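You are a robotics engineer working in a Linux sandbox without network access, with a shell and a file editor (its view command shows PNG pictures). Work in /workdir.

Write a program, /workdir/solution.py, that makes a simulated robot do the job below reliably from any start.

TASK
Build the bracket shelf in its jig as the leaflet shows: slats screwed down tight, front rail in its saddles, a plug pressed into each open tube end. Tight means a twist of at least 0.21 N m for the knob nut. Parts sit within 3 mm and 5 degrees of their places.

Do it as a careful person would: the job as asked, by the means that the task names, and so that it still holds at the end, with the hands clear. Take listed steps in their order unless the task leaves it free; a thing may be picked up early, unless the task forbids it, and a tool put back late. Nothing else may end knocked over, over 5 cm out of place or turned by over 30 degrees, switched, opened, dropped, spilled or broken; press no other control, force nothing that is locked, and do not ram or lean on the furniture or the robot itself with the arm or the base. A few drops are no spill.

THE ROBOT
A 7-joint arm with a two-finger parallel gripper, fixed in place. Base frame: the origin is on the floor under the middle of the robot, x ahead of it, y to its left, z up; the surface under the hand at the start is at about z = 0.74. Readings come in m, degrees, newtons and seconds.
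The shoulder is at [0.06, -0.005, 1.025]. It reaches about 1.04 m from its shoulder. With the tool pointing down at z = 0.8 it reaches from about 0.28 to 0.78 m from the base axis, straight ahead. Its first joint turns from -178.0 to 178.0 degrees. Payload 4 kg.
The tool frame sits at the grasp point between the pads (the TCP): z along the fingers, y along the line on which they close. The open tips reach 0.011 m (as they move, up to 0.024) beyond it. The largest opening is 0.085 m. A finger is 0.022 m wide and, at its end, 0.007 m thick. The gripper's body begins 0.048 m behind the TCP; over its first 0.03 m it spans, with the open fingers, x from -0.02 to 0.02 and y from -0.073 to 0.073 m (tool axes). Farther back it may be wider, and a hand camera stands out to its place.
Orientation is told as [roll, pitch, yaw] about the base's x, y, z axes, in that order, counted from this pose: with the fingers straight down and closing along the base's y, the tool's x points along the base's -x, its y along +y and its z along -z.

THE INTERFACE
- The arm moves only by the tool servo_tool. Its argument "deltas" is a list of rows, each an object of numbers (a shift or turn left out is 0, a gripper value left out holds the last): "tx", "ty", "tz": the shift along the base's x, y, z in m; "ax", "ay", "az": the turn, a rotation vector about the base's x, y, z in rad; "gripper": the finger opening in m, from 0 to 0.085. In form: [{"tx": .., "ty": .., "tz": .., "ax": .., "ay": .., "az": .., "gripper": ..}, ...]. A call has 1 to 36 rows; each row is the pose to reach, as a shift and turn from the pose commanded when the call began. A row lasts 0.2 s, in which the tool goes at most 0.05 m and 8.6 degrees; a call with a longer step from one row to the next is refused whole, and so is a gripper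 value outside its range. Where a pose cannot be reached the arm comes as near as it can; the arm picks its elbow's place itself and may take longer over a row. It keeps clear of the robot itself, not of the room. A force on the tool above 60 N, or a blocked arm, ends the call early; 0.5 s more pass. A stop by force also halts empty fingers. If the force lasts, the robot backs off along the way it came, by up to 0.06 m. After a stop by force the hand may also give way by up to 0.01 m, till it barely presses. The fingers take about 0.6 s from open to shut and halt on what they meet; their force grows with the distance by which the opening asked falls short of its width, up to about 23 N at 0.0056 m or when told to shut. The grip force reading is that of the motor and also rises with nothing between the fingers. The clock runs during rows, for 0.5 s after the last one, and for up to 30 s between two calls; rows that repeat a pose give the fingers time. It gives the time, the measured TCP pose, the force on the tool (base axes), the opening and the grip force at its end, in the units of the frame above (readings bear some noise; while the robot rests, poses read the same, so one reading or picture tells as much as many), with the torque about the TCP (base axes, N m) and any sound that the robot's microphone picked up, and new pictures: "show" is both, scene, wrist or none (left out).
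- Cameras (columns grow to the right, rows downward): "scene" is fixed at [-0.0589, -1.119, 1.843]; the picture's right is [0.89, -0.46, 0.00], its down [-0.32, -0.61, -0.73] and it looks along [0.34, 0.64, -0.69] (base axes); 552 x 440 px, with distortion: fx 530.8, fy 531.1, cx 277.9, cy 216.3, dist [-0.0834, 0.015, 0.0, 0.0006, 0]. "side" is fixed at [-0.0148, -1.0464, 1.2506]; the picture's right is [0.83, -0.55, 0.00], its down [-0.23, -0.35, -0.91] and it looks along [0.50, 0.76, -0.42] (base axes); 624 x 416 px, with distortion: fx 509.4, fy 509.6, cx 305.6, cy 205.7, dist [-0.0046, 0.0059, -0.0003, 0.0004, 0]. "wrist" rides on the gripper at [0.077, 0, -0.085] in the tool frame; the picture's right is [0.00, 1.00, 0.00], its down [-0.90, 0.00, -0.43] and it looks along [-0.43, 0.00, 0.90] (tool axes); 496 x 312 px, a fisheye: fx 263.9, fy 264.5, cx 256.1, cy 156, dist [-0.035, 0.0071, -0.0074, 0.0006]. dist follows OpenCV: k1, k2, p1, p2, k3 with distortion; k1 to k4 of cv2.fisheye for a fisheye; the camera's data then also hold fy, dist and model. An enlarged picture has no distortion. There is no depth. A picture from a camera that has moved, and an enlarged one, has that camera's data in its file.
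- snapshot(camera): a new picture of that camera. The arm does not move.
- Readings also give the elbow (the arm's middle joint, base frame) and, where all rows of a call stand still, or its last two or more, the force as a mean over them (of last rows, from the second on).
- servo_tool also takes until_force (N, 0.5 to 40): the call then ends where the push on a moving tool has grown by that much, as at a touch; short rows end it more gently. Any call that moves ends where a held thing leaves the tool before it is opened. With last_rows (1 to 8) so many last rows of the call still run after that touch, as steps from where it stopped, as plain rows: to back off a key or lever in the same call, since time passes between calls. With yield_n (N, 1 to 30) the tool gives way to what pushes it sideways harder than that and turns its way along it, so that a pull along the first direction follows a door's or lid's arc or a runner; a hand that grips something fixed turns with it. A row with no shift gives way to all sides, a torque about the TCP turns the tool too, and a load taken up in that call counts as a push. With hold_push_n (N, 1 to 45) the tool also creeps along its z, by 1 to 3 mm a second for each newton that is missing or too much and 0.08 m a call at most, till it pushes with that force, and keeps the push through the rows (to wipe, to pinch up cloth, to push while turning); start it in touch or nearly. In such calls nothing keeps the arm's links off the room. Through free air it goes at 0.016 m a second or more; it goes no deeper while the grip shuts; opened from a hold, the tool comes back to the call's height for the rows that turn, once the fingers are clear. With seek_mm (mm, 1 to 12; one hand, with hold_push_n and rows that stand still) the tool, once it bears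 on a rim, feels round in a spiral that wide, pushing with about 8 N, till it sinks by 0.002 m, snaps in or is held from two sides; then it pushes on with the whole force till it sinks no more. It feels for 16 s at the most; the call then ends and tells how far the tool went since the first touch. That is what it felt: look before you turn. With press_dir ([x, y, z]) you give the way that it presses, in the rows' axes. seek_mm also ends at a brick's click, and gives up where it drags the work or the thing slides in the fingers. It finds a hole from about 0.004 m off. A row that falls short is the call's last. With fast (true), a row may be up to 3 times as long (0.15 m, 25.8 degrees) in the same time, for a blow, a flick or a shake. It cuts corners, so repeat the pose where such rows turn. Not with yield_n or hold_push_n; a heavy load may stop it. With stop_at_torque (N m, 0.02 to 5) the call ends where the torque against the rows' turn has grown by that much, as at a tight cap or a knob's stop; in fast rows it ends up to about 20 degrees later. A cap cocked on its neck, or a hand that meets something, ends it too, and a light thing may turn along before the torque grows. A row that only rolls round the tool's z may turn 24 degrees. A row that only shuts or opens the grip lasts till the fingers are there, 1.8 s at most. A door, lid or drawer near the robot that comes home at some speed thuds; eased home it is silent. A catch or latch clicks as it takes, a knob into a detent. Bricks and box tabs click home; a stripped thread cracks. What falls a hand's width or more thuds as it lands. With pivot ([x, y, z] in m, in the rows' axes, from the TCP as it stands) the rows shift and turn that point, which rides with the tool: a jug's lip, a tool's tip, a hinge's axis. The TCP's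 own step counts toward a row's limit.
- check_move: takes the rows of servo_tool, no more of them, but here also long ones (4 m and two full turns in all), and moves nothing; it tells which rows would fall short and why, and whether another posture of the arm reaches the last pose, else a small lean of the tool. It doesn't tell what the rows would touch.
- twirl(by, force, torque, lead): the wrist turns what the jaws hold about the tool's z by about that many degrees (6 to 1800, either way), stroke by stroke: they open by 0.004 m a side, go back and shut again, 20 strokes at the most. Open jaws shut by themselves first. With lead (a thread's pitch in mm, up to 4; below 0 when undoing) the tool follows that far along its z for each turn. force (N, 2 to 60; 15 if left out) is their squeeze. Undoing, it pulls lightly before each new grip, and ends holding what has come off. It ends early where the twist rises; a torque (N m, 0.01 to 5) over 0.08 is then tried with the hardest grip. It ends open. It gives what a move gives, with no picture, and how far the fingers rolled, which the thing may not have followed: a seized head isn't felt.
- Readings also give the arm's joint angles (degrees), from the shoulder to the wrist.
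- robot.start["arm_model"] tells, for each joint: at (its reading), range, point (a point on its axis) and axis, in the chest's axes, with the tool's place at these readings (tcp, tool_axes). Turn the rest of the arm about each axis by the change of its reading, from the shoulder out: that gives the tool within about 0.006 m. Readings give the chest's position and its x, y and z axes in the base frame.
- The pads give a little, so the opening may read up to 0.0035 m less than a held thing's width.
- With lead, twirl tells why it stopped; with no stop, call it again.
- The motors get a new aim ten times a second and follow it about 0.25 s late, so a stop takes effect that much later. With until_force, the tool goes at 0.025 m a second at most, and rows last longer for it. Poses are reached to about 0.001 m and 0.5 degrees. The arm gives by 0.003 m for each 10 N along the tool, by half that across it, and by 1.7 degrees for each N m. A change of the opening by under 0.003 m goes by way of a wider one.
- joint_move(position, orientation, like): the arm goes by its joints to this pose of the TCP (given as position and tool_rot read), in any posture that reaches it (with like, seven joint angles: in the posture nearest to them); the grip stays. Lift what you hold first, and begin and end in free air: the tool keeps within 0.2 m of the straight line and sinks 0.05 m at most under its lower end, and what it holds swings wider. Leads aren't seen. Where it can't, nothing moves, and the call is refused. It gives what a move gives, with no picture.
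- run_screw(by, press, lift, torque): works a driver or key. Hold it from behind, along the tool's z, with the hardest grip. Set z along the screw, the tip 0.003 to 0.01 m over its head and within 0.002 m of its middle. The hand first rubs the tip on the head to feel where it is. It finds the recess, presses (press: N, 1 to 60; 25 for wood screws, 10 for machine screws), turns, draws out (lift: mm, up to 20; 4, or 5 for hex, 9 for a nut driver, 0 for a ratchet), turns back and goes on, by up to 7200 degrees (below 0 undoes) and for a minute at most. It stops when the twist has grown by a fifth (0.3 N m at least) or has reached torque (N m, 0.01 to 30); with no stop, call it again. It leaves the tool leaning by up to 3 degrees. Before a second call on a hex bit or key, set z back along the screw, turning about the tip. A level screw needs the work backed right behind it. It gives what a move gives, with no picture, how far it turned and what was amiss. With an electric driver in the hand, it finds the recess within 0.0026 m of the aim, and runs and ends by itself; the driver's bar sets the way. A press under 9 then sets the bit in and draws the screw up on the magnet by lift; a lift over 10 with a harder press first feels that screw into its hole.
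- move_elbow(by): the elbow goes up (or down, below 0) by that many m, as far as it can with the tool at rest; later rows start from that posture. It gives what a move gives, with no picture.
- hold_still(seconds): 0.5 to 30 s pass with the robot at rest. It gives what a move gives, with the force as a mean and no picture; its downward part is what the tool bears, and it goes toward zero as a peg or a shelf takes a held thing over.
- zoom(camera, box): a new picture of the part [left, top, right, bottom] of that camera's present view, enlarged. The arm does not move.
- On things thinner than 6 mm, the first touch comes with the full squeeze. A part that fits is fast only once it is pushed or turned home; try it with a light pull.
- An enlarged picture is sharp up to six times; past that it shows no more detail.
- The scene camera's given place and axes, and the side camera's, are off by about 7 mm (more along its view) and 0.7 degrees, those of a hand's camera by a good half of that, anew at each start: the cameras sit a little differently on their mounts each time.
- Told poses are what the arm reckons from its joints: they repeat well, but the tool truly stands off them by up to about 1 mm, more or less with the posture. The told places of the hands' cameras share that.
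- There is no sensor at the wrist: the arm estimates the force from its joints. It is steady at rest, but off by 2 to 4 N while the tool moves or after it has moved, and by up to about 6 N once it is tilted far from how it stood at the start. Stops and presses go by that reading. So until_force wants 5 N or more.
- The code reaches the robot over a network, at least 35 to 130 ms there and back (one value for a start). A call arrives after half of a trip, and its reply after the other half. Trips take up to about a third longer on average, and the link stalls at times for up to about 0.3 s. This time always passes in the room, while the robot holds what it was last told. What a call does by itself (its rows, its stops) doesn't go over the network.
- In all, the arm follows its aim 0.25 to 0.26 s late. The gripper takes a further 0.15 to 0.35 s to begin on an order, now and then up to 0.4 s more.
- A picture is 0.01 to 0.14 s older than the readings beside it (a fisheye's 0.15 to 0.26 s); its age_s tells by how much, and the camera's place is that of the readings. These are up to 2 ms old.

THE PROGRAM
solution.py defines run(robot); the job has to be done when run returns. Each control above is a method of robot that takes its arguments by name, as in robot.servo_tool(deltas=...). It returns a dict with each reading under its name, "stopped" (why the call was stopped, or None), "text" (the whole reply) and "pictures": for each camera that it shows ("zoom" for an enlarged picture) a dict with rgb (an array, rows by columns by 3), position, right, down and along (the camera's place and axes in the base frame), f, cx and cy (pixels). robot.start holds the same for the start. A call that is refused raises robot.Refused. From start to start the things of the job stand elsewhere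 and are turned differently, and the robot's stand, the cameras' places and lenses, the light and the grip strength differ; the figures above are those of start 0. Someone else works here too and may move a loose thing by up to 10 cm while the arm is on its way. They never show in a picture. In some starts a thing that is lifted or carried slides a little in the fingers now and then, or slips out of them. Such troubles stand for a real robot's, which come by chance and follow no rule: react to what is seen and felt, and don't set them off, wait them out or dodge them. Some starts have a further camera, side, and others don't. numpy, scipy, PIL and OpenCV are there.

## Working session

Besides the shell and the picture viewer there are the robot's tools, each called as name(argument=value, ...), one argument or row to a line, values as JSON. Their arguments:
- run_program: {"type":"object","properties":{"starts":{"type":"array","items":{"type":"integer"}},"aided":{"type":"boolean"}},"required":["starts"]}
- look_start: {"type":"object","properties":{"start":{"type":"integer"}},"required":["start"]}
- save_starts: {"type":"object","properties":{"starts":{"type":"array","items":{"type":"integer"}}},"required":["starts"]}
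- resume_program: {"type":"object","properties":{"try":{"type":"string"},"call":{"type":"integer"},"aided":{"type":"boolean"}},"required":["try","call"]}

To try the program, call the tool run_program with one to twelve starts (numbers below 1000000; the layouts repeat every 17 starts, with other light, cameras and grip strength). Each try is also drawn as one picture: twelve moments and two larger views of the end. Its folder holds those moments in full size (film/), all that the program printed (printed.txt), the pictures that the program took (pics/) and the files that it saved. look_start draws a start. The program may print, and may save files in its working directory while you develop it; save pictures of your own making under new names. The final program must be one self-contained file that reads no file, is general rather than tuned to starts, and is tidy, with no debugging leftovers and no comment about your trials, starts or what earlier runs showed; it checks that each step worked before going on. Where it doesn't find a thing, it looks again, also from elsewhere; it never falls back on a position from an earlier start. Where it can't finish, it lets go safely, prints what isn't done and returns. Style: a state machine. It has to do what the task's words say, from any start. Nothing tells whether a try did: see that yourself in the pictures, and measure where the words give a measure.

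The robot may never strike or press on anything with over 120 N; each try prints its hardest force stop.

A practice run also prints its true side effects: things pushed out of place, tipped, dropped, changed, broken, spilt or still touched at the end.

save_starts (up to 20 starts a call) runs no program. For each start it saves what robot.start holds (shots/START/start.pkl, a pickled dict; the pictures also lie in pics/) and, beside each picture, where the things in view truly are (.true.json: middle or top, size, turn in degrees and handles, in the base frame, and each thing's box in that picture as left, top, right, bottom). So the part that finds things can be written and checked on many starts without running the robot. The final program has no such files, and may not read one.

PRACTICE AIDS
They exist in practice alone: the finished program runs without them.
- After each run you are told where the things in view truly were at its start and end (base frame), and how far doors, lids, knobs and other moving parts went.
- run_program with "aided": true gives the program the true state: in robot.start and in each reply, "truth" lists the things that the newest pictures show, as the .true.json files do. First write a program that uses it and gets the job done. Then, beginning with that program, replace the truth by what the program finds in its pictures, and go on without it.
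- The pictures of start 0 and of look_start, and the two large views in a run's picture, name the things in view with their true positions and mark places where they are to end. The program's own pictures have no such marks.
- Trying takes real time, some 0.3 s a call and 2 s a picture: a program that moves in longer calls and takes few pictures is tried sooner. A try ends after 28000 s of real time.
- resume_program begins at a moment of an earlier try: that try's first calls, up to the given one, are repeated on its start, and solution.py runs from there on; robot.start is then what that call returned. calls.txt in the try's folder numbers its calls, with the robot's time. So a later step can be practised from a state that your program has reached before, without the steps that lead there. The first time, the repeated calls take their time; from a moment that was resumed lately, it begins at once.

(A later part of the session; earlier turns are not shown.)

```bash
cd /workdir; ls; wc -l src/*; cat dev/build.sh; cat src/a_geometry.py src/b_shapes.py
```

```text
__pycache__
dev
old
pics
runs
shots
solution.py
src
start0
   90 src/a_geometry.py
  176 src/b_shapes.py
  230 src/c_arm.py
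  274 src/d_vision.py
  141 src/e_motion.py
  384 src/f_bench.py
  208 src/g_hand.py
  309 src/h_steps.py
  132 src/i_machine.py
 1944 total
#!/bin/sh
cd /workdir; cat src/[a-z]_*.py > solution.py
for f in "$@"; do cat dev/$f >> solution.py; done
python3 -c "import ast;ast.parse(open('/workdir/solution.py').read())" && wc -l solution.py
"""Builds the bracket shelf in its jig, in the order that the leaflet shows.

The hand camera finds the jig and the parts by fitting their shapes to its pictures. Every
grasp and journey is planned against those shapes, and every step is checked by touch and by
sight before the state machine at the end of this file goes on to the next.
"""
import contextlib
import enum
import itertools

import cv2
import numpy as np
from scipy.ndimage import map_coordinates
from scipy.spatial.transform import Rotation

MM = 0.001
UP = np.array([0, 0, 1.0])
inv = np.linalg.inv
norm = np.linalg.norm


class Setback(Exception):
    """A step did not go as it should; the message says what was seen or felt."""


class Refusal(Setback):
    """The robot refused a call, and nothing moved."""


# ---------------------------------------------------------------- poses (4 x 4 matrices)

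def pose(position=(0, 0, 0), rotation=np.eye(3)):
    result = np.eye(4)
    result[:3, :3], result[:3, 3] = rotation, position
    return result


def shift(x=0.0, y=0.0, z=0.0):
    return pose((x, y, z))


def screw(motion):
    """The pose given by a shift and a rotation vector."""
    return pose(motion[:3], cv2.Rodrigues(np.array(motion[3:], float))[0])


def turn(axis, degrees):
    return screw(np.radians(degrees) * np.eye(6)[3 + "xyz".index(axis)])


def apply(frame, points):
    return np.asarray(points) @ frame[:3, :3].T + frame[:3, 3]


def rotation_between(start, end):
    return Rotation.from_matrix(end[:3, :3] @ start[:3, :3].T).as_rotvec()


def apart(first, second):
    """The distance and the angle in degrees between two poses."""
    return norm(first[:3, 3] - second[:3, 3]), np.degrees(norm(rotation_between(first, second)))


def between(start, end, step, degrees):
    """Evenly spaced poses on the straight way from start (left out) to end."""
    distance, angle = apart(start, end)
    count = max(1, int(np.ceil(max(distance / step, angle / degrees))))
    way, swing = end[:3, 3] - start[:3, 3], rotation_between(start, end)
    return [pose(start[:3, 3] + share * way, cv2.Rodrigues(share * swing)[0] @ start[:3, :3])
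            for share in np.arange(1, count + 1) / count]


def raised(frame, height):
    return shift(z=height) @ frame


def spun(frame, count):
    """A frame in each of so many even turns about its z."""
    return [frame @ turn("z", 360 * k / count) for k in range(count)]


def heading(frame):
    return np.degrees(np.arctan2(frame[1, 0], frame[0, 0]))


def about(point, motion):
    """A motion carried out about a point instead of the origin."""
    return pose(point) @ motion @ pose(-np.asarray(point))


# ---------------------------------------------------------------- shapes (given in mm)

class Shape:
    """A solid made of boxes, with samples along the edges that a picture can show.

    A box is (x0, x1, y0, y1, z0, z1, edge radius); bars are rounded only along their length.
    An edge sample holds a point, the normals of the two faces that meet there, their rounding,
    and whether it is the rim of a dark hole.
    """

    def __init__(self, boxes, rims=(), spacing=2.0, box_edges=True, bars=False):
        self.boxes = np.array(boxes, float) * MM
        edges = [self._box_edges(spacing * MM, bars)] if box_edges else []
        self.edges, self.corners = np.vstack(edges + list(rims)), self.points(10)

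    def _box_edges(self, spacing, bars):
        found = []
        for box, axis, (s1, s2) in itertools.product(self.boxes, range(3), itertools.product((-1, 1), repeat=2)):
            limits, radius = box[:6].reshape(3, 2), box[6]
            a1, a2 = (axis + 1) % 3, (axis + 2) % 3
            low, high = limits[axis]
            margin = min(radius + MM, 0.3 * (high - low))
            rows = np.zeros((max(2, int((high - low) / spacing)), 11))
            rows[:, axis] = np.linspace(low + margin, high - margin, len(rows))
            rows[:, a1], rows[:, a2] = limits[a1, int(s1 > 0)], limits[a2, int(s2 > 0)]
            rows[:, 3 + a1], rows[:, 6 + a2] = s1, s2
            rows[:, 9] = 0 if bars and axis != np.ptp(limits, axis=1).argmax() else radius
            found.append(rows)
        rows = np.vstack(found)
        point, n1, n2 = rows[:, :3], 0.2 * MM * rows[:, 3:6], 0.2 * MM * rows[:, 6:9]
        covered = [self.distance(point + nudge) < 0 for nudge in (n1 - n2, n2 - n1, n1 + n2)]
        return rows[~np.any(covered, axis=0)]

    def distance(self, points):
        """How far points (in the shape's frame) are outside it."""
        nearest, coordinates = np.inf, np.moveaxis(points, -1, 0).copy()
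        for box in self.boxes:
            x, y, z = (np.maximum(low - along, along - high) for along, low, high in zip(coordinates, box[0:6:2], box[1:6:2]))
            outside = np.sqrt(sum(np.maximum(out, 0) ** 2 for out in (x, y, z)))
            nearest = np.minimum(nearest, outside + np.minimum(np.maximum(np.maximum(x, y), z), 0))
        return nearest

    def hides(self, points, eye):
        """Whether the shape stands between each of the points and the eye."""
        way = (eye - points + 1e-12)[:, None]
        low = (self.boxes[:, 0:6:2] - points[:, None]) / way
        high = (self.boxes[:, 1:6:2] - points[:, None]) / way
        enter, leave = np.minimum(low, high).max(axis=2), np.maximum(low, high).min(axis=2)
        return ((enter < leave) & (leave > 0) & (enter < 1)).any(axis=1)

    def pieces(self, spacing):
        """For each box, points that fill it out to its corners."""
        grids = [np.meshgrid(*[np.linspace(low, high, int((high - low) / spacing) + 2)
                               for low, high in box[:6].reshape(3, 2)]) for box in self.boxes]
        return [np.reshape(grid, (3, -1)).T for grid in grids]

    def points(self, spacing):
        return np.vstack(self.pieces(spacing))

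    def core(self, depth):
        """About a hundred points that lie that deep under its edges."""
        edges = self.edges[self.edges[:, 10] == 0]
        edges = edges[::len(edges) // 100 + 1]
        return edges[:, :3] - (depth + 0.3 * edges[:, 9:10]) * (edges[:, 3:6] + edges[:, 6:9])


def rim(face, outline, normals, radius=0.0, hole=True):
    """Edge samples along an outline (mm) in the xy plane of face, whose z is the surface normal."""
    count = len(outline)
    flat = np.zeros((count, 1))
    return np.c_[apply(face, np.c_[outline * MM, flat]), np.tile(face[:3, 2], (count, 1)),
                 np.c_[normals, flat] @ face[:3, :3].T, flat + radius * MM, flat + hole]


CIRCLE = np.c_[np.cos(np.radians(np.arange(0, 360, 10))), np.sin(np.radians(np.arange(0, 360, 10)))]


def round_hole(face, radius):
    return rim(face, radius * CIRCLE, -CIRCLE)


def round_end(face, radius, rounding=0.0):
    return rim(face, radius * CIRCLE, CIRCLE, rounding, hole=False)


def square_hole(face, half):
    sides = np.repeat([[1, 0], [0, 1], [-1, 0], [0, -1]], 17, axis=0)
    along = np.tile(np.linspace(2 - half, half - 2, 17), 4)[:, None]
    return rim(face, half * sides + along * sides[:, ::-1], -sides)


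def mirrored(box):
    """A box and its mirror image in the xz plane."""
    return [box, (*box[:2], -box[3], -box[2], *box[4:])]


def star_rims():
    """The upper and lower edge of a knob's five-lobed head."""
    angles = np.radians(np.arange(0, 360, 4))
    outline = (14.4 + 1.6 * np.cos(5 * angles))[:, None] * np.c_[np.cos(angles), np.sin(angles)]
    along = np.roll(outline, -1, axis=0) - np.roll(outline, 1, axis=0)
    normals = np.c_[along[:, 1], -along[:, 0]] / norm(along, axis=1)[:, None]
    return [rim(face, outline, normals, 2.8, hole=False)
            for face in (shift(z=21 * MM), shift(z=11 * MM) @ turn("x", 180))]


# The jig's frame is on the bench top, midway between its sockets; x points away from the robot.
JIG = Shape([(-200, 45, -150, 150, 0, 12, 1.5)] + [box for half in (
    (-182, -160.5, 82, 138, 12, 187, 1.5), (-182, -160.5, 82, 97, 187, 202, 1.5),
    (-182, -160.5, 123, 138, 187, 202, 1.5), (13, 39.5, 82, 138, 12, 152, 1.5),
    (-28.3, -13.5, 82, 138, 12, 34, 2), (-13.5, 13, 82, 97, 12, 34, 2),
    (-13.5, 13, 123, 138, 12, 34, 2)) for box in mirrored(half)], spacing=5)

# A bracket's frame is under the foot of its upright; its arm points along -x.
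STUDS_X, SADDLE_X, ARM_TOP = (-55 * MM, -138 * MM), -203.5 * MM, 200 * MM
UPRIGHT_END = shift(z=ARM_TOP)
ARM_END = shift(x=-237.5 * MM, z=187.5 * MM) @ turn("y", -90)
BRACKET = Shape([(-12.5, 12.5, -12.5, 12.5, 0, 200, 1.5), (-237.5, -12.5, -12.5, 12.5, 175, 200, 1.5),
                 (-58, -52, -3, 3, 200, 228, 2.9), (-141, -135, -3, 3, 200, 228, 2.9),
                 (-189, -185, -10, 10, 200, 213, 0.3), (-222, -218, -10, 10, 200, 213, 0.3)],
                [square_hole(UPRIGHT_END, 10.5), square_hole(ARM_END, 10.5)], bars=True)
STUD = Shape([(-3, 3, -3, 3, 0, 27, 2.9)], [round_end(shift(z=27 * MM), 3), round_end(shift(z=28 * MM), 2)], spacing=0.8, bars=True)

# Slat and rail lie along x with their frame under their middle.
SLAT = Shape([(-150, 150, -27.5, 27.5, 0, 15, 1.0)],
             [round_hole(shift(x=x * MM, z=15 * MM), 4.25) for x in (-110, 110)], spacing=3)
RAIL_ENDS = [shift(x=side * 139 * MM, z=12.5 * MM) @ turn("y", side * 90) for side in (1, -1)]
RAIL = Shape([(-139, 139, -12.5, 12.5, 0, 25, 1.5)], [square_hole(end, 10.5) for end in RAIL_ENDS], bars=True)

# A plug's frame is under its cap, where the tube's end comes to lie; a knob's is under its hub.
PLUG = Shape([(-12.5, 12.5, -12.5, 12.5, 0, 11, 2), (-8.5, 8.5, -8.5, 8.5, -14, 0, 1)]
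             + [(-half, half, -half, half, z - 1.3, z, 0.3) for half, z in ((10.2, -3.3), (10.2, -7.1), (9.3, -11))], spacing=1.2)
KNOB = Shape([(-11, 11, -11, 11, 11, 20, 0), (-7, 7, -7, 7, 0.5, 11, 0)],
             star_rims() + [round_hole(shift(z=20.3 * MM), 2.9), round_end(turn("x", 180), 10, 1)], box_edges=False)

# In the jig's frame: the bench with the walls at its left and back, and the free bench top.
BENCH = Shape([(-320, 390, -600, 600, -50, 0, 0)], spacing=500)
WALLS = Shape([(-900, 500, 600, 700, -500, 900, 0), (390, 500, -900, 700, -500, 900, 0)], spacing=500)
BENCH_AREA = (-0.315, 0.30, -0.595, 0.595)
BENCH_SPACE = (-0.33, -0.6, 0), (0.39, 0.6, 0.3)

# The leaflet's board leans back from its lower edge.
LEAFLET = Shape([(0, 4, -210, 210, 0, 297, 0)], spacing=10)
LEAFLET_LEAN = turn("y", 28)
LEAFLET_FOOT = Shape([(0, 40, -210, 210, 0, 1, 0)], spacing=500)

# The piece of the holder round one plug, and the dark pocket that the plug leaves in it.
PEDESTAL = Shape([(-30, 30, -30, 30, -21, 0, 0)], spacing=500)
POCKET = Shape([(-10, 10, -10, 10, -1, 0, 0)], spacing=500)

# The room that is kept clear while the bench is looked over.
UNSEEN = Shape([(-320, 390, -600, 600, 0, 250, 0)], spacing=500)


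class Thing:
    """A shape at a place."""

    def __init__(self, shape, place):
        self.shape, self.place = shape, place

    @property
    def corners(self):
        return apply(self.place, self.shape.corners)

    @property
    def middle(self):
        return (self.corners.min(axis=0) + self.corners.max(axis=0)) / 2

    def distance(self, points):
        return self.shape.distance(apply(inv(self.place), points))

    def hides(self, points, eye):
        local = inv(self.place)
        return self.shape.hides(apply(local, points), apply(local, eye))
```

```bash
cd /workdir; cat src/c_arm.py src/d_vision.py
```

```text
# ---------------------------------------------------------------- the arm's geometry

UPPER_ARM, FOREARM, HAND = 0.4208, 0.3143, 0.3095
DOWN = turn("x", 180)               # fingers down, camera towards +x
LEVEL_READING = turn("y", 180)      # the tool when its orientation reads zero
MOUNT = pose((0.077, 0, -0.085), np.array([[0, 1, 0], [-0.9026, 0, -0.4305], [-0.4305, 0, 0.9026]]).T)


def slant(tool):
    """By how many degrees the fingers are turned away from straight down."""
    return np.degrees(np.arccos(np.clip(-tool[2, 2], -1, 1)))


def fingertip(opening):
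    """How far the fingertips reach beyond the TCP."""
    return np.sqrt(0.05715 ** 2 - (opening / 2 - 0.0065) ** 2) - 0.0334


def hand_shape(opening):
    """Fingers, linkage and palm in the tool's frame."""
    side, tip = opening / 2 / MM, fingertip(opening) / MM
    halves = [(-11, 11, side, side + 7, tip - 38, tip, 0), (-9, 9, side + 7, side + 14, tip - 44, tip - 6, 0),
              (-15, 15, side, side + 30, tip - 56, tip - 38, 0), (-20, 20, side, 62 + side / 4, -48, tip - 60, 0),
              (-20, 20, 0, 62 + side / 4, -95, -48, 0)]
    return Shape([box for half in halves for box in mirrored(half)], spacing=200)


def pad_edges(opening):
    """The far edge and the tip of each finger's pad, as the hand camera sees them."""
    tip = fingertip(opening) / MM
    outline = np.r_[np.c_[np.full(28, -11), np.linspace(tip - 33, tip - 6, 28)], np.c_[np.linspace(-6, 6, 20), np.full(20, tip)]]
    normals = np.repeat([[-1, 0], [0, 1]], [28, 20], axis=0)
    return Shape([(-20, 20, -60, 60, -95, -60, 0)],
                 [rim(shift(y=side * opening / 2) @ turn("x", side * 90), outline * [1, side], normals * [1, side], hole=False)
                  for side in (1, -1)], box_edges=False)


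def hand_balls(opening):
    """Balls (x, y, z, radius) that fill the whole hand with its camera and wrist."""
    fingers = hand_shape(opening).points(0.014)
    balls = [(0, 0, z, 38) for z in range(-125, -260, -18)] + [(0, 0, -280, 44), (0, 0, -310, 50)]
    balls += [(x, y, -100, 18) for x in (-16, 16) for y in (-16, 16)]
    balls += [(-44, y, z, 14) for y in (-9, 9) for z in (-92, -110)]
    balls += [(82, y, -100, 18) for y in (-6, 6)] + [(55, 0, -112, 10)]
    balls += [(58, y, -150, 21) for y in (-30, -10, 10, 30)]
    return np.vstack([np.c_[fingers, np.zeros(len(fingers))], np.array(balls) * MM])


def _rotations(axis, angles):
    return Rotation.from_rotvec(np.outer(angles, np.eye(3)["xyz".index(axis)])).as_matrix()


class Kinematics:
    """Joint angles (degrees) and poses of the tool, each from the other."""

    FLIP = np.diag([-1.0, -1.0, 1.0])
    SWIVELS = np.radians(np.arange(-90, 91, 6.0))[:, None]

    def __init__(self, start):
        model = start["arm_model"]
        chest = pose(start["chest position"], np.array(start["chest axes"]).T)
        self.points = apply(chest, model["point"])
        self.axes = np.array(model["axis"]) @ chest[:3, :3].T
        self.axes /= norm(self.axes, axis=1)[:, None]
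        self.readings, self.limits = np.array(model["at"]), np.array(model["range"])
        self.tool = chest @ pose(model["tcp"], Rotation.from_matrix(np.array(model["tool_axes"]).T).as_matrix())
        self.shoulder = np.r_[self.points[0, :2], self.points[1, 2]]

    def forward(self, joints):
        """The tool's poses and the elbow's places for rows of joint angles."""
        changes = np.radians(np.atleast_2d(joints) - self.readings)
        frames = [np.tile(np.eye(4), (len(changes), 1, 1))]
        for point, axis, change in zip(self.points, self.axes, changes.T):
            step = frames[0].copy()
            step[:, :3, :3] = Rotation.from_rotvec(np.outer(change, axis)).as_matrix()
            step[:, :3, 3] = point - step[:, :3, :3] @ point
            frames.append(frames[-1] @ step)
        return frames[-1] @ self.tool, (frames[3] @ np.r_[self.points[3], 1])[:, :3]

    def refine(self, joints, tool):
        """The joint angles nearest to the given ones that reach a pose exactly."""
        for _ in range(4):
            tools, _ = self.forward(joints + np.vstack([np.zeros(7), 0.1 * np.eye(7)]))
            misses = np.array([np.r_[tool[:3, 3] - t[:3, 3], 0.3 * rotation_between(t, tool)] for t in tools])
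            slope = (misses[0] - misses[1:]).T / 0.1
            joints = joints + slope.T @ np.linalg.solve(slope @ slope.T + 2e-8 * np.eye(6), misses[0])
        return joints

    def postures(self, tool):
        """Joint angles that about reach a pose, for each swivel of the elbow and either bend of the wrist."""
        line = tool[:3, 3] - HAND * tool[:3, 2] - self.shoulder
        reach = norm(line)
        if not 0.2 < reach < UPPER_ARM + FOREARM - 0.006:
            return None
        ahead = line / reach
        side = np.cross(ahead, [0, 0, 1]) / np.hypot(*ahead[:2])
        lift = np.arccos((UPPER_ARM ** 2 + reach ** 2 - FOREARM ** 2) / (2 * UPPER_ARM * reach))
        out = np.cos(self.SWIVELS) * np.cross(side, ahead) + np.sin(self.SWIVELS) * side
        upper_way = np.cos(lift) * ahead + np.sin(lift) * out
        sense = np.where(upper_way[:, :2] @ ahead[:2] < 0, -1, 1)
        q1 = np.arctan2(sense * upper_way[:, 1], sense * upper_way[:, 0])
        q2 = sense * np.arccos(upper_way[:, 2])
        upper = _rotations("z", q1) @ _rotations("y", q2)
        fore = np.einsum("nji,nj->ni", upper, (line - UPPER_ARM * upper_way) / FOREARM)
        q3, q4 = -np.arctan2(fore[:, 1], fore[:, 0]), np.arccos(np.clip(fore[:, 2], -1, 1))
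        lower = upper @ _rotations("z", -q3) @ _rotations("y", q4)
        wrist = lower.transpose(0, 2, 1) @ tool[:3, :3] @ self.FLIP
        return np.degrees(np.vstack([
            np.c_[q1, q2, q3, q4, -np.arctan2(bend * wrist[:, 1, 2], bend * wrist[:, 0, 2]),
                  bend * np.arccos(np.clip(wrist[:, 2, 2], -1, 1)),
                  -np.arctan2(bend * wrist[:, 2, 1], -bend * wrist[:, 2, 0])] for bend in (1, -1)]))

    def margins(self, joints):
        return np.minimum(joints - self.limits[:, 0], self.limits[:, 1] - joints)


class Planner:
    """Chooses postures and ways that keep the arm and what it holds clear of the things about it."""

    TRAVEL_MARGIN, FAR = 0.02, 0.06
    FARTHEST_BACK = -16     # of the second joint: a pole stands behind the shoulder

    def __init__(self, start):
        self.kinematics = Kinematics(start)
        self.body = Thing(Shape([(-50, 50, -50, 50, -290, 60, 0), (-220, 110, -140, 140, -400, -270, 0)], spacing=500),
                          pose(self.kinematics.shoulder))
        self.random = np.random.default_rng(0)

    @staticmethod
    def gaps(centres, radii, things):
        """For each row of balls, how near they come to the things, up to what counts as far."""
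        gap, reach = np.full(len(centres), Planner.FAR), Planner.FAR + np.max(radii)
        lows, highs = centres.min(axis=1) - reach, centres.max(axis=1) + reach
        for thing in things:
            near = ((highs > thing.corners.min(axis=0)) & (lows < thing.corners.max(axis=0))).all(axis=1)
            if near.any():
                gap[near] = np.minimum(gap[near], (thing.distance(centres[near]) - radii).min(axis=1))
        return gap

    def hand_gap(self, tools, balls, things):
        """For each pose of the tool, how near the balls that ride with it come to the things."""
        tools = np.asarray(tools)
        centres = balls[:, :3] @ tools[:, :3, :3].transpose(0, 2, 1) + tools[:, None, :3, 3]
        return self.gaps(centres, balls[:, 3], [*things, self.body])

    def arm_gap(self, joints, balls, things):
        """For each posture, how near the arm's links come to the things, or the hand to the upper arm."""
        tools, elbows = self.kinematics.forward(joints)
        shoulder, wrists = self.kinematics.shoulder, tools[:, :3, 3] - HAND * tools[:, :3, 2]
        share = np.linspace(0, 1, 9)[:, None]
        fore = elbows[:, None] + share * (wrists - elbows)[:, None]
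        upper = shoulder + share * (elbows - shoulder)[:, None]
        riding = balls[balls[:, 2] > -0.2][::3]
        centres = riding[:, :3] @ tools[:, :3, :3].transpose(0, 2, 1) + tools[:, None, :3, 3]
        own = (norm(centres[:, :, None] - upper[:, None], axis=3).min(axis=2) - riding[:, 3] - 0.05).min(axis=1)
        return np.minimum(self.gaps(np.hstack([fore, upper]), 0.052, things), own)

    def posture(self, tools, near, balls, things):
        """The cost and the best posture at the first of some poses from which the arm can follow the rest."""
        options = [self.kinematics.postures(tool) for tool in tools]
        if any(option is None for option in options):
            return np.inf, None
        options = np.array(options)
        margins = self.kinematics.margins(options).min(axis=0)
        smooth = np.abs(np.diff(options, axis=0, prepend=options[:1]))[..., [1, 3, 5]].max(axis=(0, 2)) < 60
        smooth &= np.ptp(options[..., 6], axis=0) < 180
        swivel = np.abs(np.degrees(np.tile(self.kinematics.SWIVELS[:, 0], 2)))
        costs = (np.clip(22 - margins, 0, None) ** 2).sum(axis=1) / 12 + 0.25 * swivel + 25 * (options[0, :, 5] < 0)
        costs += 0.15 * np.abs(options[0] - near).max(axis=1) + 0.3 * np.clip(np.abs(options[0, :, 4]) - 90, 0, None)
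        costs[(margins.min(axis=1) < 4) | ~smooth] = np.inf
        for index in np.argsort(costs)[:12]:
            if np.isfinite(costs[index]) and self.arm_gap(options[:, index], balls, things).min() > self.TRAVEL_MARGIN:
                return costs[index], self.kinematics.refine(options[0, index], tools[0])
        return np.inf, None

    def can_follow(self, joints, tools, balls, things):
        """Whether the arm can follow some poses from a posture without changing it much."""
        path = np.array(list(itertools.accumulate(tools, self.kinematics.refine, initial=joints)))
        gaps = self.arm_gap(path, balls, things)
        return (all(self.kinematics.postures(tool) is not None for tool in tools) and self.kinematics.margins(path[-1]).min() > 0
                and gaps.min() > min(gaps[0] - MM, self.TRAVEL_MARGIN))

    def routes(self, start, goal, balls, things, risk):
        """Free ways between two postures, as postures to pass on straight lines of the joints.

        risk tells for places of the tool how bad it would be to lose hold there; each way is bent to keep that low.
        """
        def gap(joints):
            tools, _ = self.kinematics.forward(joints)
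            return np.minimum(self.hand_gap(tools, balls, things), self.arm_gap(joints, balls, things))

        start_gap, goal_gap = gap([start, goal])

        def free(first, second):
            line = np.linspace(first, second, int(np.abs(second - first).max() / 2) + 3)
            allowed = np.minimum(start_gap - 0.003 + 0.001 * np.abs(line - start).max(axis=1),
                                 goal_gap - 0.003 + 0.001 * np.abs(line - goal).max(axis=1))
            needed = np.minimum(allowed, self.TRAVEL_MARGIN)
            return all((gap(line[part]) >= needed[part]).all() for part in (slice(2, None, 6), slice(None)))

        def usable(vias):
            path = [start, *vias, goal]
            return (all(self.kinematics.margins(via).min() > 3 and via[1] > self.FARTHEST_BACK for via in vias)
                    and all(map(free, path, path[1:])))

        def exposure(vias):
            path = np.array([start, *vias, goal])
            places = self.kinematics.forward(np.linspace(path[:-1], path[1:], 8).reshape(-1, 7))[0][:, :3, 3]
            return risk(places).reshape(8, -1).mean(axis=0) @ (np.abs(np.diff(path, axis=0)).max(axis=1) + 15)

        for vias in filter(usable, self._detours(start, goal)):
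            for spread in np.geomspace(15, 2, 120 if risk else 0):
                bent = np.reshape(vias or [(start + goal) / 2], (-1, 7))
                bent = list(bent + self.random.normal(0, spread, bent.shape) * (self.random.random(bent.shape) < 0.4))
                if exposure(bent) < exposure(vias) and usable(bent):
                    vias = bent
            yield [*vias, goal]

    def _detours(self, start, goal):
        """Postures to try on the way: none, then with the arm raised ever higher, then at random."""
        raising = np.array([0, -1, 0, 0, 0, 0, 0])
        yield []
        for height in (8, 16, 26, 38):
            yield [(start + goal) / 2 + height * raising]
            yield [start + height * raising, goal + height * raising]
        for spread in np.linspace(5, 40, 300):
            yield [start + self.random.uniform(low, high, 7) * (goal - start) + self.random.normal(0.5 * spread * raising, spread / 2)
                   for low, high in ((0, 0.5), (0.5, 1))]


# ---------------------------------------------------------------- seeing

OPPONENTS = np.array([[1 / 3, 1 / 3, 1 / 3], [1.5, -1.5, 0], [0, 1.5, -1.5]], np.float32)
BRIGHTER, WARMER, LESS_RED = np.array([1, 0, 0.0]), np.array([0, 0.7, 0.7]), np.array([0.3, -0.9, 0.3])


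class View:
    """A picture with the place of its camera, and the hand that shows in it."""

    def __init__(self, picture, camera, hand=None):
        self.picture, self.camera, self.hand = picture, camera, hand
        self.rgb = cv2.GaussianBlur(picture["rgb"].astype(np.float32), (0, 0), 0.7)
        self.colours = self.rgb @ OPPONENTS.T
        self.focal = np.array([picture["f"], picture.get("fy", picture["f"])])

    def pixels(self, points, camera=None):
        local = apply(inv(self.camera if camera is None else camera), points)
        flat = local[..., :2] / np.maximum(local[..., 2:], 1e-3)
        radius = np.maximum(norm(flat, axis=-1, keepdims=True), 1e-9)
        if self.picture.get("model") == "fisheye":
            angle = np.minimum(np.arctan(radius), 1.3)
            flat = flat / radius * angle * np.polyval([*self.picture["dist"][::-1], 1], angle ** 2)
        elif "dist" in self.picture:
            flat = flat * np.polyval([*self.picture["dist"][1::-1], 1], np.minimum(radius, 1) ** 2)
        return flat * self.focal + [self.picture["cx"], self.picture["cy"]]

    def shows(self, points, things=()):
        """Whether points are in the picture and not behind the hand or one of the things."""
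        pixels = self.pixels(points)
        shown = (pixels > 3).all(axis=1) & (pixels < np.array(self.rgb.shape[1::-1]) - 4).all(axis=1)
        for thing in filter(None, (self.hand, *things)):
            shown[shown] = ~thing.hides(points[shown], self.camera[:3, 3])
        return shown

    def silhouette(self, things, spacing=0.04, margin=0):
        """The pixels that the things cover, with a margin."""
        mask = np.zeros(self.rgb.shape[:2], np.uint8)
        for thing in things:
            for piece in thing.shape.pieces(spacing):
                pixels = np.clip(self.pixels(apply(thing.place, piece)), -9999, 9999)
                cv2.fillConvexPoly(mask, cv2.convexHull((16 * pixels).astype(np.int32)), 1, shift=4)
        return cv2.dilate(mask, np.ones((2 * margin + 1,) * 2)) > 0

    @staticmethod
    def sample(image, pixels):
        return cv2.remap(image, pixels.astype(np.float32), None, cv2.INTER_LINEAR, borderMode=cv2.BORDER_REPLICATE)

    def edges_near(self, pixels, normals, reach, tones):
        """How far along its normal each pixel's best edge lies, and how strong that is.

        A tone is the change of colour expected across the edge; with a zero tone any change counts.
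        """
        steps = np.arange(-int(reach) - 2, int(reach) + 2.1, 0.5)
        line = pixels[:, None] + steps[:, None] * normals[:, None]
        along = normals[:, None, ::-1] * [-1, 1]
        profile = np.mean([self.sample(self.colours, line + k * along) for k in range(-2, 3)], axis=0)
        change, steps = profile[:, 2:] - profile[:, :-2], steps[1:-1]
        slope = np.where(tones.any(axis=1)[:, None], np.einsum("nsc,nc->ns", change, tones), norm(change, axis=2))
        middle = slope[:, 1:-1]
        peaks = np.where((middle >= slope[:, 2:]) & (middle > slope[:, :-2]), np.maximum(middle, 0), 0)
        best = (peaks * np.exp(-0.5 * (steps[1:-1] / reach) ** 2)).argmax(axis=1)
        rows = np.arange(len(pixels))
        before, peak, after = slope[rows, best], slope[rows, best + 1], slope[rows, best + 2]
        fraction = np.clip(0.25 * (before - after) / np.minimum(before - 2 * peak + after, -1e-6), -0.25, 0.25)
        return steps[best + 1] + fraction, peaks[rows, best]


class Match:
    """The edges of a shape at a place, paired with the edges found near them in one view."""

    def __init__(self, view, shape, place, reach, tone, things):
        eye = apply(inv(place), view.camera[:3, 3])
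        edges = shape.edges
        point, n1, n2, radius, hole = edges[:, :3], edges[:, 3:6], edges[:, 6:9], edges[:, 9:10], edges[:, 10] > 0
        way = (eye - point) / norm(eye - point, axis=1)[:, None]
        face1, face2 = (n1 * way).sum(axis=1)[:, None], (n2 * way).sum(axis=1)[:, None]
        outline = ((face1 > 0) != (face2 > 0))[:, 0]
        normal = np.where(outline[:, None], n1 * np.abs(face2) + n2 * np.abs(face1), n1 + n2)
        normal /= norm(normal, axis=1)[:, None]
        contour = point + radius * (normal - n1 - n2)
        seen = np.where(hole, face1[:, 0] > 0.2, np.maximum(face1, face2)[:, 0] > 0)
        seen[seen] = ~shape.hides((point + 0.3 * MM * (n1 + n2))[seen], eye)
        seen[seen] = view.shows(apply(place, contour[seen]), things)

        self.view, self.points, self.count = view, contour[seen], int(seen.sum())
        if not self.count:
            return
        n1, n2, hole, outline = n1[seen], n2[seen], hole[seen], outline[seen]
        pixels = view.pixels(apply(place, self.points))
        along = view.pixels(apply(place, self.points + MM * np.cross(n1, n2))) - pixels
        outward = view.pixels(apply(place, self.points + MM * np.where(hole[:, None], n2, normal[seen]))) - pixels
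        self.normals = along[:, ::-1] * [-1, 1] / np.maximum(norm(along, axis=1), 1e-6)[:, None]
        self.normals *= np.where((self.normals * outward).sum(axis=1) < 0, -1, 1)[:, None]
        self.scale = view.focal[0] / np.median(norm(eye - self.points, axis=1))
        tones = np.where(hole[:, None], -BRIGHTER, outline[:, None] * tone)
        offsets, strength = view.edges_near(pixels, self.normals, max(2.0, reach * self.scale), tones)
        self.found = pixels + offsets[:, None] * self.normals
        self.importance = np.where(hole, 2.0, np.where(outline, 1.0, 0.3))
        self.clear = np.clip((strength - 1.5) / 5, 0, 1)

    def misses(self, place, camera=None):
        return ((self.view.pixels(apply(place, self.points), camera) - self.found) * self.normals).sum(axis=1)


def fit_edges(views, shape, place, doubt, reaches, tone=np.zeros(3), things=(), axes=None, mount_doubt=None):
    """Moves a shape from a guessed place onto its edges in the views.

    doubt is how far the guess may be off along and about the given axes or its own (mm, degrees);
    reaches are how far (mm) edges are sought, round by round. With mount_doubt the cameras are also
    corrected, all alike. Gives the place, the share of edges that agree, and that correction.
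    """
    spread = np.r_[doubt, np.zeros(6) if mount_doubt is None else mount_doubt] * np.tile(np.repeat([MM, np.pi / 180], 3), 2)
    free = np.flatnonzero(spread)
    told, axes = [view.camera for view in views], place if axes is None else axes

    def unpack(values):
        motion = np.zeros(12)
        motion[free] = values * spread[free]
        return axes @ screw(motion[:6]) @ inv(axes) @ place, screw(motion[6:])

    def misses(values):
        moved, mount = unpack(values)
        return np.concatenate([match.misses(moved, camera @ mount) for match, camera in matches])

    values = np.zeros(len(free))
    for reach in reaches:
        moved, mount = unpack(values)
        for view, camera in zip(views, told):
            view.camera = camera @ mount
        matches = [(Match(view, shape, moved, reach * MM, tone, things), camera) for view, camera in zip(views, told)]
        matches = [pair for pair in matches if pair[0].count > 10]
        if not matches:
            return place, 0.0, np.eye(4)
        importance, clear, scale = (np.concatenate([np.broadcast_to(getattr(match, name), match.count) for match, _ in matches])
                                    for name in ("importance", "clear", "scale"))
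        softness = np.maximum(0.6, reach * MM * scale / 4)
        slope = np.array([misses(values + 0.01 * step) - misses(values) for step in np.eye(len(free))]).reshape(len(free), len(clear)).T / 0.01
        for _ in range(6):
            miss = misses(values)
            weight = 0.1 * importance * clear / (softness ** 2 + miss ** 2)
            values = values - np.linalg.solve(slope.T * weight @ slope + np.eye(len(free)), slope.T @ (weight * miss) + values)
    agree = np.abs(misses(values)) < 0.8 + 0.5 * MM * scale
    moved, mount = unpack(values)
    for view, camera in zip(views, told):
        view.camera = camera @ mount
    return moved, (importance * clear * agree).sum() / importance.sum(), mount


def ramp(values, low, high):
    """-1 at low and +1 at high."""
    return np.clip(2 * (values - low) / (high - low) - 1, -1, 1)


def tints(rgb):
    """Brightness, redness and yellowness on log scales."""
    logs = np.log(rgb + 8)
    return np.stack([logs.mean(axis=-1), logs[..., 0] - logs[..., 1], logs[..., 1] - logs[..., 2]], axis=-1)


class Plan:
    """Views laid together into a map of tints, seen from above, at a height over a frame's floor."""

    def __init__(self, views, frame, area, height, cell, things=()):
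        self.frame, self.cell = frame, cell
        self.xs, self.ys = np.arange(area[0], area[1], cell), np.arange(area[2], area[3], cell)
        points = apply(frame, np.stack(np.meshgrid(self.xs, self.ys, height, indexing="ij"), axis=-1).reshape(-1, 3))
        size = len(self.xs), len(self.ys)
        total, weights = np.zeros((*size, 3)), np.zeros((*size, 1))
        for view in views:
            weight = view.shows(points, things) / (norm(points[:, :2] - view.camera[:2, 3], axis=1) + 0.1) ** 6
            total += weight.reshape(weights.shape) * tints(view.sample(view.rgb, view.pixels(points).reshape(*size, 2)))
            weights += weight.reshape(weights.shape)
        self.seen, self.tints = weights[..., 0] > 0, total / np.maximum(weights, 1e-9)

    def search(self, cue, shape, rest, turns, band=0.006):
        """The likeliest places of a shape that lies as rest says, with their scores, best first.

        cue tells from a tint how much it is the shape's (-1 to 1). A score is near 1 where the
        shape's footprint is filled with that tint and the tint ends there.
        """
        corners = apply(rest, shape.corners)
        size = int((norm(corners[:, :2], axis=1).max() + 2 * band) / self.cell) + 1
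        steps, levels = np.arange(-size, size + 1) * self.cell, np.linspace(*np.percentile(corners[:, 2], [0, 100]), 7)
        distance = shape.distance(apply(inv(rest), np.stack(np.meshgrid(steps, steps, levels, indexing="ij"), axis=-1))).min(axis=2)
        inside, outside = distance <= 1e-6, (distance > band) & (distance < 2 * band)
        kernel = (0.6 * inside / inside.sum() - 0.4 * outside / outside.sum()).astype(np.float32)
        evidence = (self.seen * cue(self.tints)).astype(np.float32)
        scores, angles = np.full(evidence.shape, -np.inf), np.zeros(evidence.shape)
        for angle in turns:
            turned = cv2.warpAffine(kernel, cv2.getRotationMatrix2D((size, size), float(angle), 1), kernel.shape)
            score = cv2.filter2D(evidence, -1, turned, borderType=cv2.BORDER_CONSTANT)
            angles[score > scores], scores = angle, np.maximum(scores, score)
        peaks = np.argwhere((scores >= cv2.dilate(scores, np.ones((9, 9)))) & (scores > 0.2))
        found = [(scores[i, j], self.frame @ shift(self.xs[i], self.ys[j]) @ turn("z", angles[i, j]) @ rest) for i, j in peaks]
        return sorted(found, key=lambda pair: -pair[0])[:40]


def cover(view, evidence, shape, place):
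    """Slides and turns a shape on its plane until its silhouette takes in the most evidence; gives that sum and the place."""
    def taken_in(trial):
        return evidence[view.silhouette([Thing(shape, trial)], spacing=1)].sum()

    best, middle = (taken_in(place), place), shape.corners.mean(axis=0)
    for size in np.repeat([4, 2, 1, 0.5], 3):
        steps = [screw(size * np.array([4 * MM * x, 4 * MM * y, 0, 0, 0, 0.025 * spin]))
                 for x, y, spin in itertools.product((-1, 0, 1), repeat=3)]
        best = max(((taken_in(trial), trial) for trial in (best[1] @ about(middle, step) for step in steps)),
                   key=lambda pair: pair[0])
    return best


def support(views, evidences, points, things):
    """How well the views' evidence (for or against, pixel by pixel) bears out that a part is at each of some points."""
    found = np.array([map_coordinates(evidence, view.pixels(points).T[::-1], order=1) for view, evidence in zip(views, evidences)])
    likely = (found > 0).sum(axis=0) >= min(2, len(views) - 1)
    for view, row in zip(views, found):
        row[likely] *= view.shows(points[likely], things)
    inside = np.zeros(len(points))
    for thing in things:
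        inside[likely] += thing.distance(points[likely]) < -2 * MM
    return np.where(likely, found.sum(axis=0) / (np.abs(found).sum(axis=0) + 1) - 0.3 * inside, np.clip(found.min(axis=0), -0.3, 0))


class Hull:
    """A block of space, with the support for a part being at each point of it."""

    def __init__(self, views, evidences, frame, low, high, cell, things):
        self.frame, self.low, self.cell = frame, np.asarray(low), cell
        self.grid = np.stack(np.meshgrid(*map(np.arange, low, high, [cell] * 3), indexing="ij"), axis=-1)
        slabs = np.array_split(apply(frame, self.grid.reshape(-1, 3)), 10)
        self.values = np.concatenate([support(views, evidences, slab, things) for slab in slabs]).reshape(self.grid.shape[:3])
        self.random = np.random.default_rng(0)

    def clear(self, thing):
        """Takes the space round a thing out of the search."""
        self.values[thing.distance(apply(self.frame, self.grid)) < 0.012] = -0.3

    def scores(self, core, middles, turns):
        cells = (core @ turns.transpose(0, 2, 1) + middles[:, None] - self.low) / self.cell
        return map_coordinates(self.values, cells.reshape(-1, 3).T, order=1, cval=-1).reshape(len(middles), -1).mean(axis=1)

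    def score(self, core, place):
        """The mean support for the core points of a shape at a place."""
        local = inv(self.frame) @ place
        return self.scores(core, local[None, :3, 3], local[None, :3, :3])[0]

    def search(self, core, count, trials=1500):
        """So many differing places, however turned, at which the core points are best supported; with their scores, best first."""
        centre, random = core.mean(axis=0), self.random
        core = core - centre
        size = norm(core, axis=1).max()
        levers = [norm(np.delete(core, axis, 1), axis=1).max() for axis in range(3)]
        seeds = self.grid.reshape(-1, 3)[np.argsort(self.values, axis=None)[-trials:]]
        turns = Rotation.random(trials, random_state=random).as_matrix()
        middles, scores = seeds - 0.8 * np.einsum("nij,nj->ni", turns, random.choice(core, trials)), np.full(trials, -np.inf)
        for number, reach in enumerate(np.geomspace(0.4 * size, 0.25 * self.cell, 90)):
            if number % 15 == 14:
                kept = np.resize(np.argsort(-scores)[:len(scores) // 2], int(0.75 * len(scores)))
                middles, turns, scores = middles[kept], turns[kept], scores[kept]
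            moves = random.normal(0, reach, (len(scores), 6)) * (random.random((len(scores), 6)) < 0.4)
            pivots = random.choice(core, len(scores))
            tried_turns = turns @ Rotation.from_rotvec(moves[:, 3:] / levers).as_matrix()
            tried_middles = middles + np.einsum("nij,nj->ni", turns, moves[:, :3] + pivots) - np.einsum("nij,nj->ni", tried_turns, pivots)
            tried = self.scores(core, tried_middles, tried_turns)
            better = tried > scores
            middles[better], turns[better], scores[better] = tried_middles[better], tried_turns[better], tried[better]
        found = []
        for index in np.argsort(-scores):
            place = self.frame @ pose(middles[index], turns[index]) @ pose(-centre)
            if len(found) < count and all(apart(place, other)[1] > 10 for _, other in found):
                found.append((scores[index], place))
        return found
```

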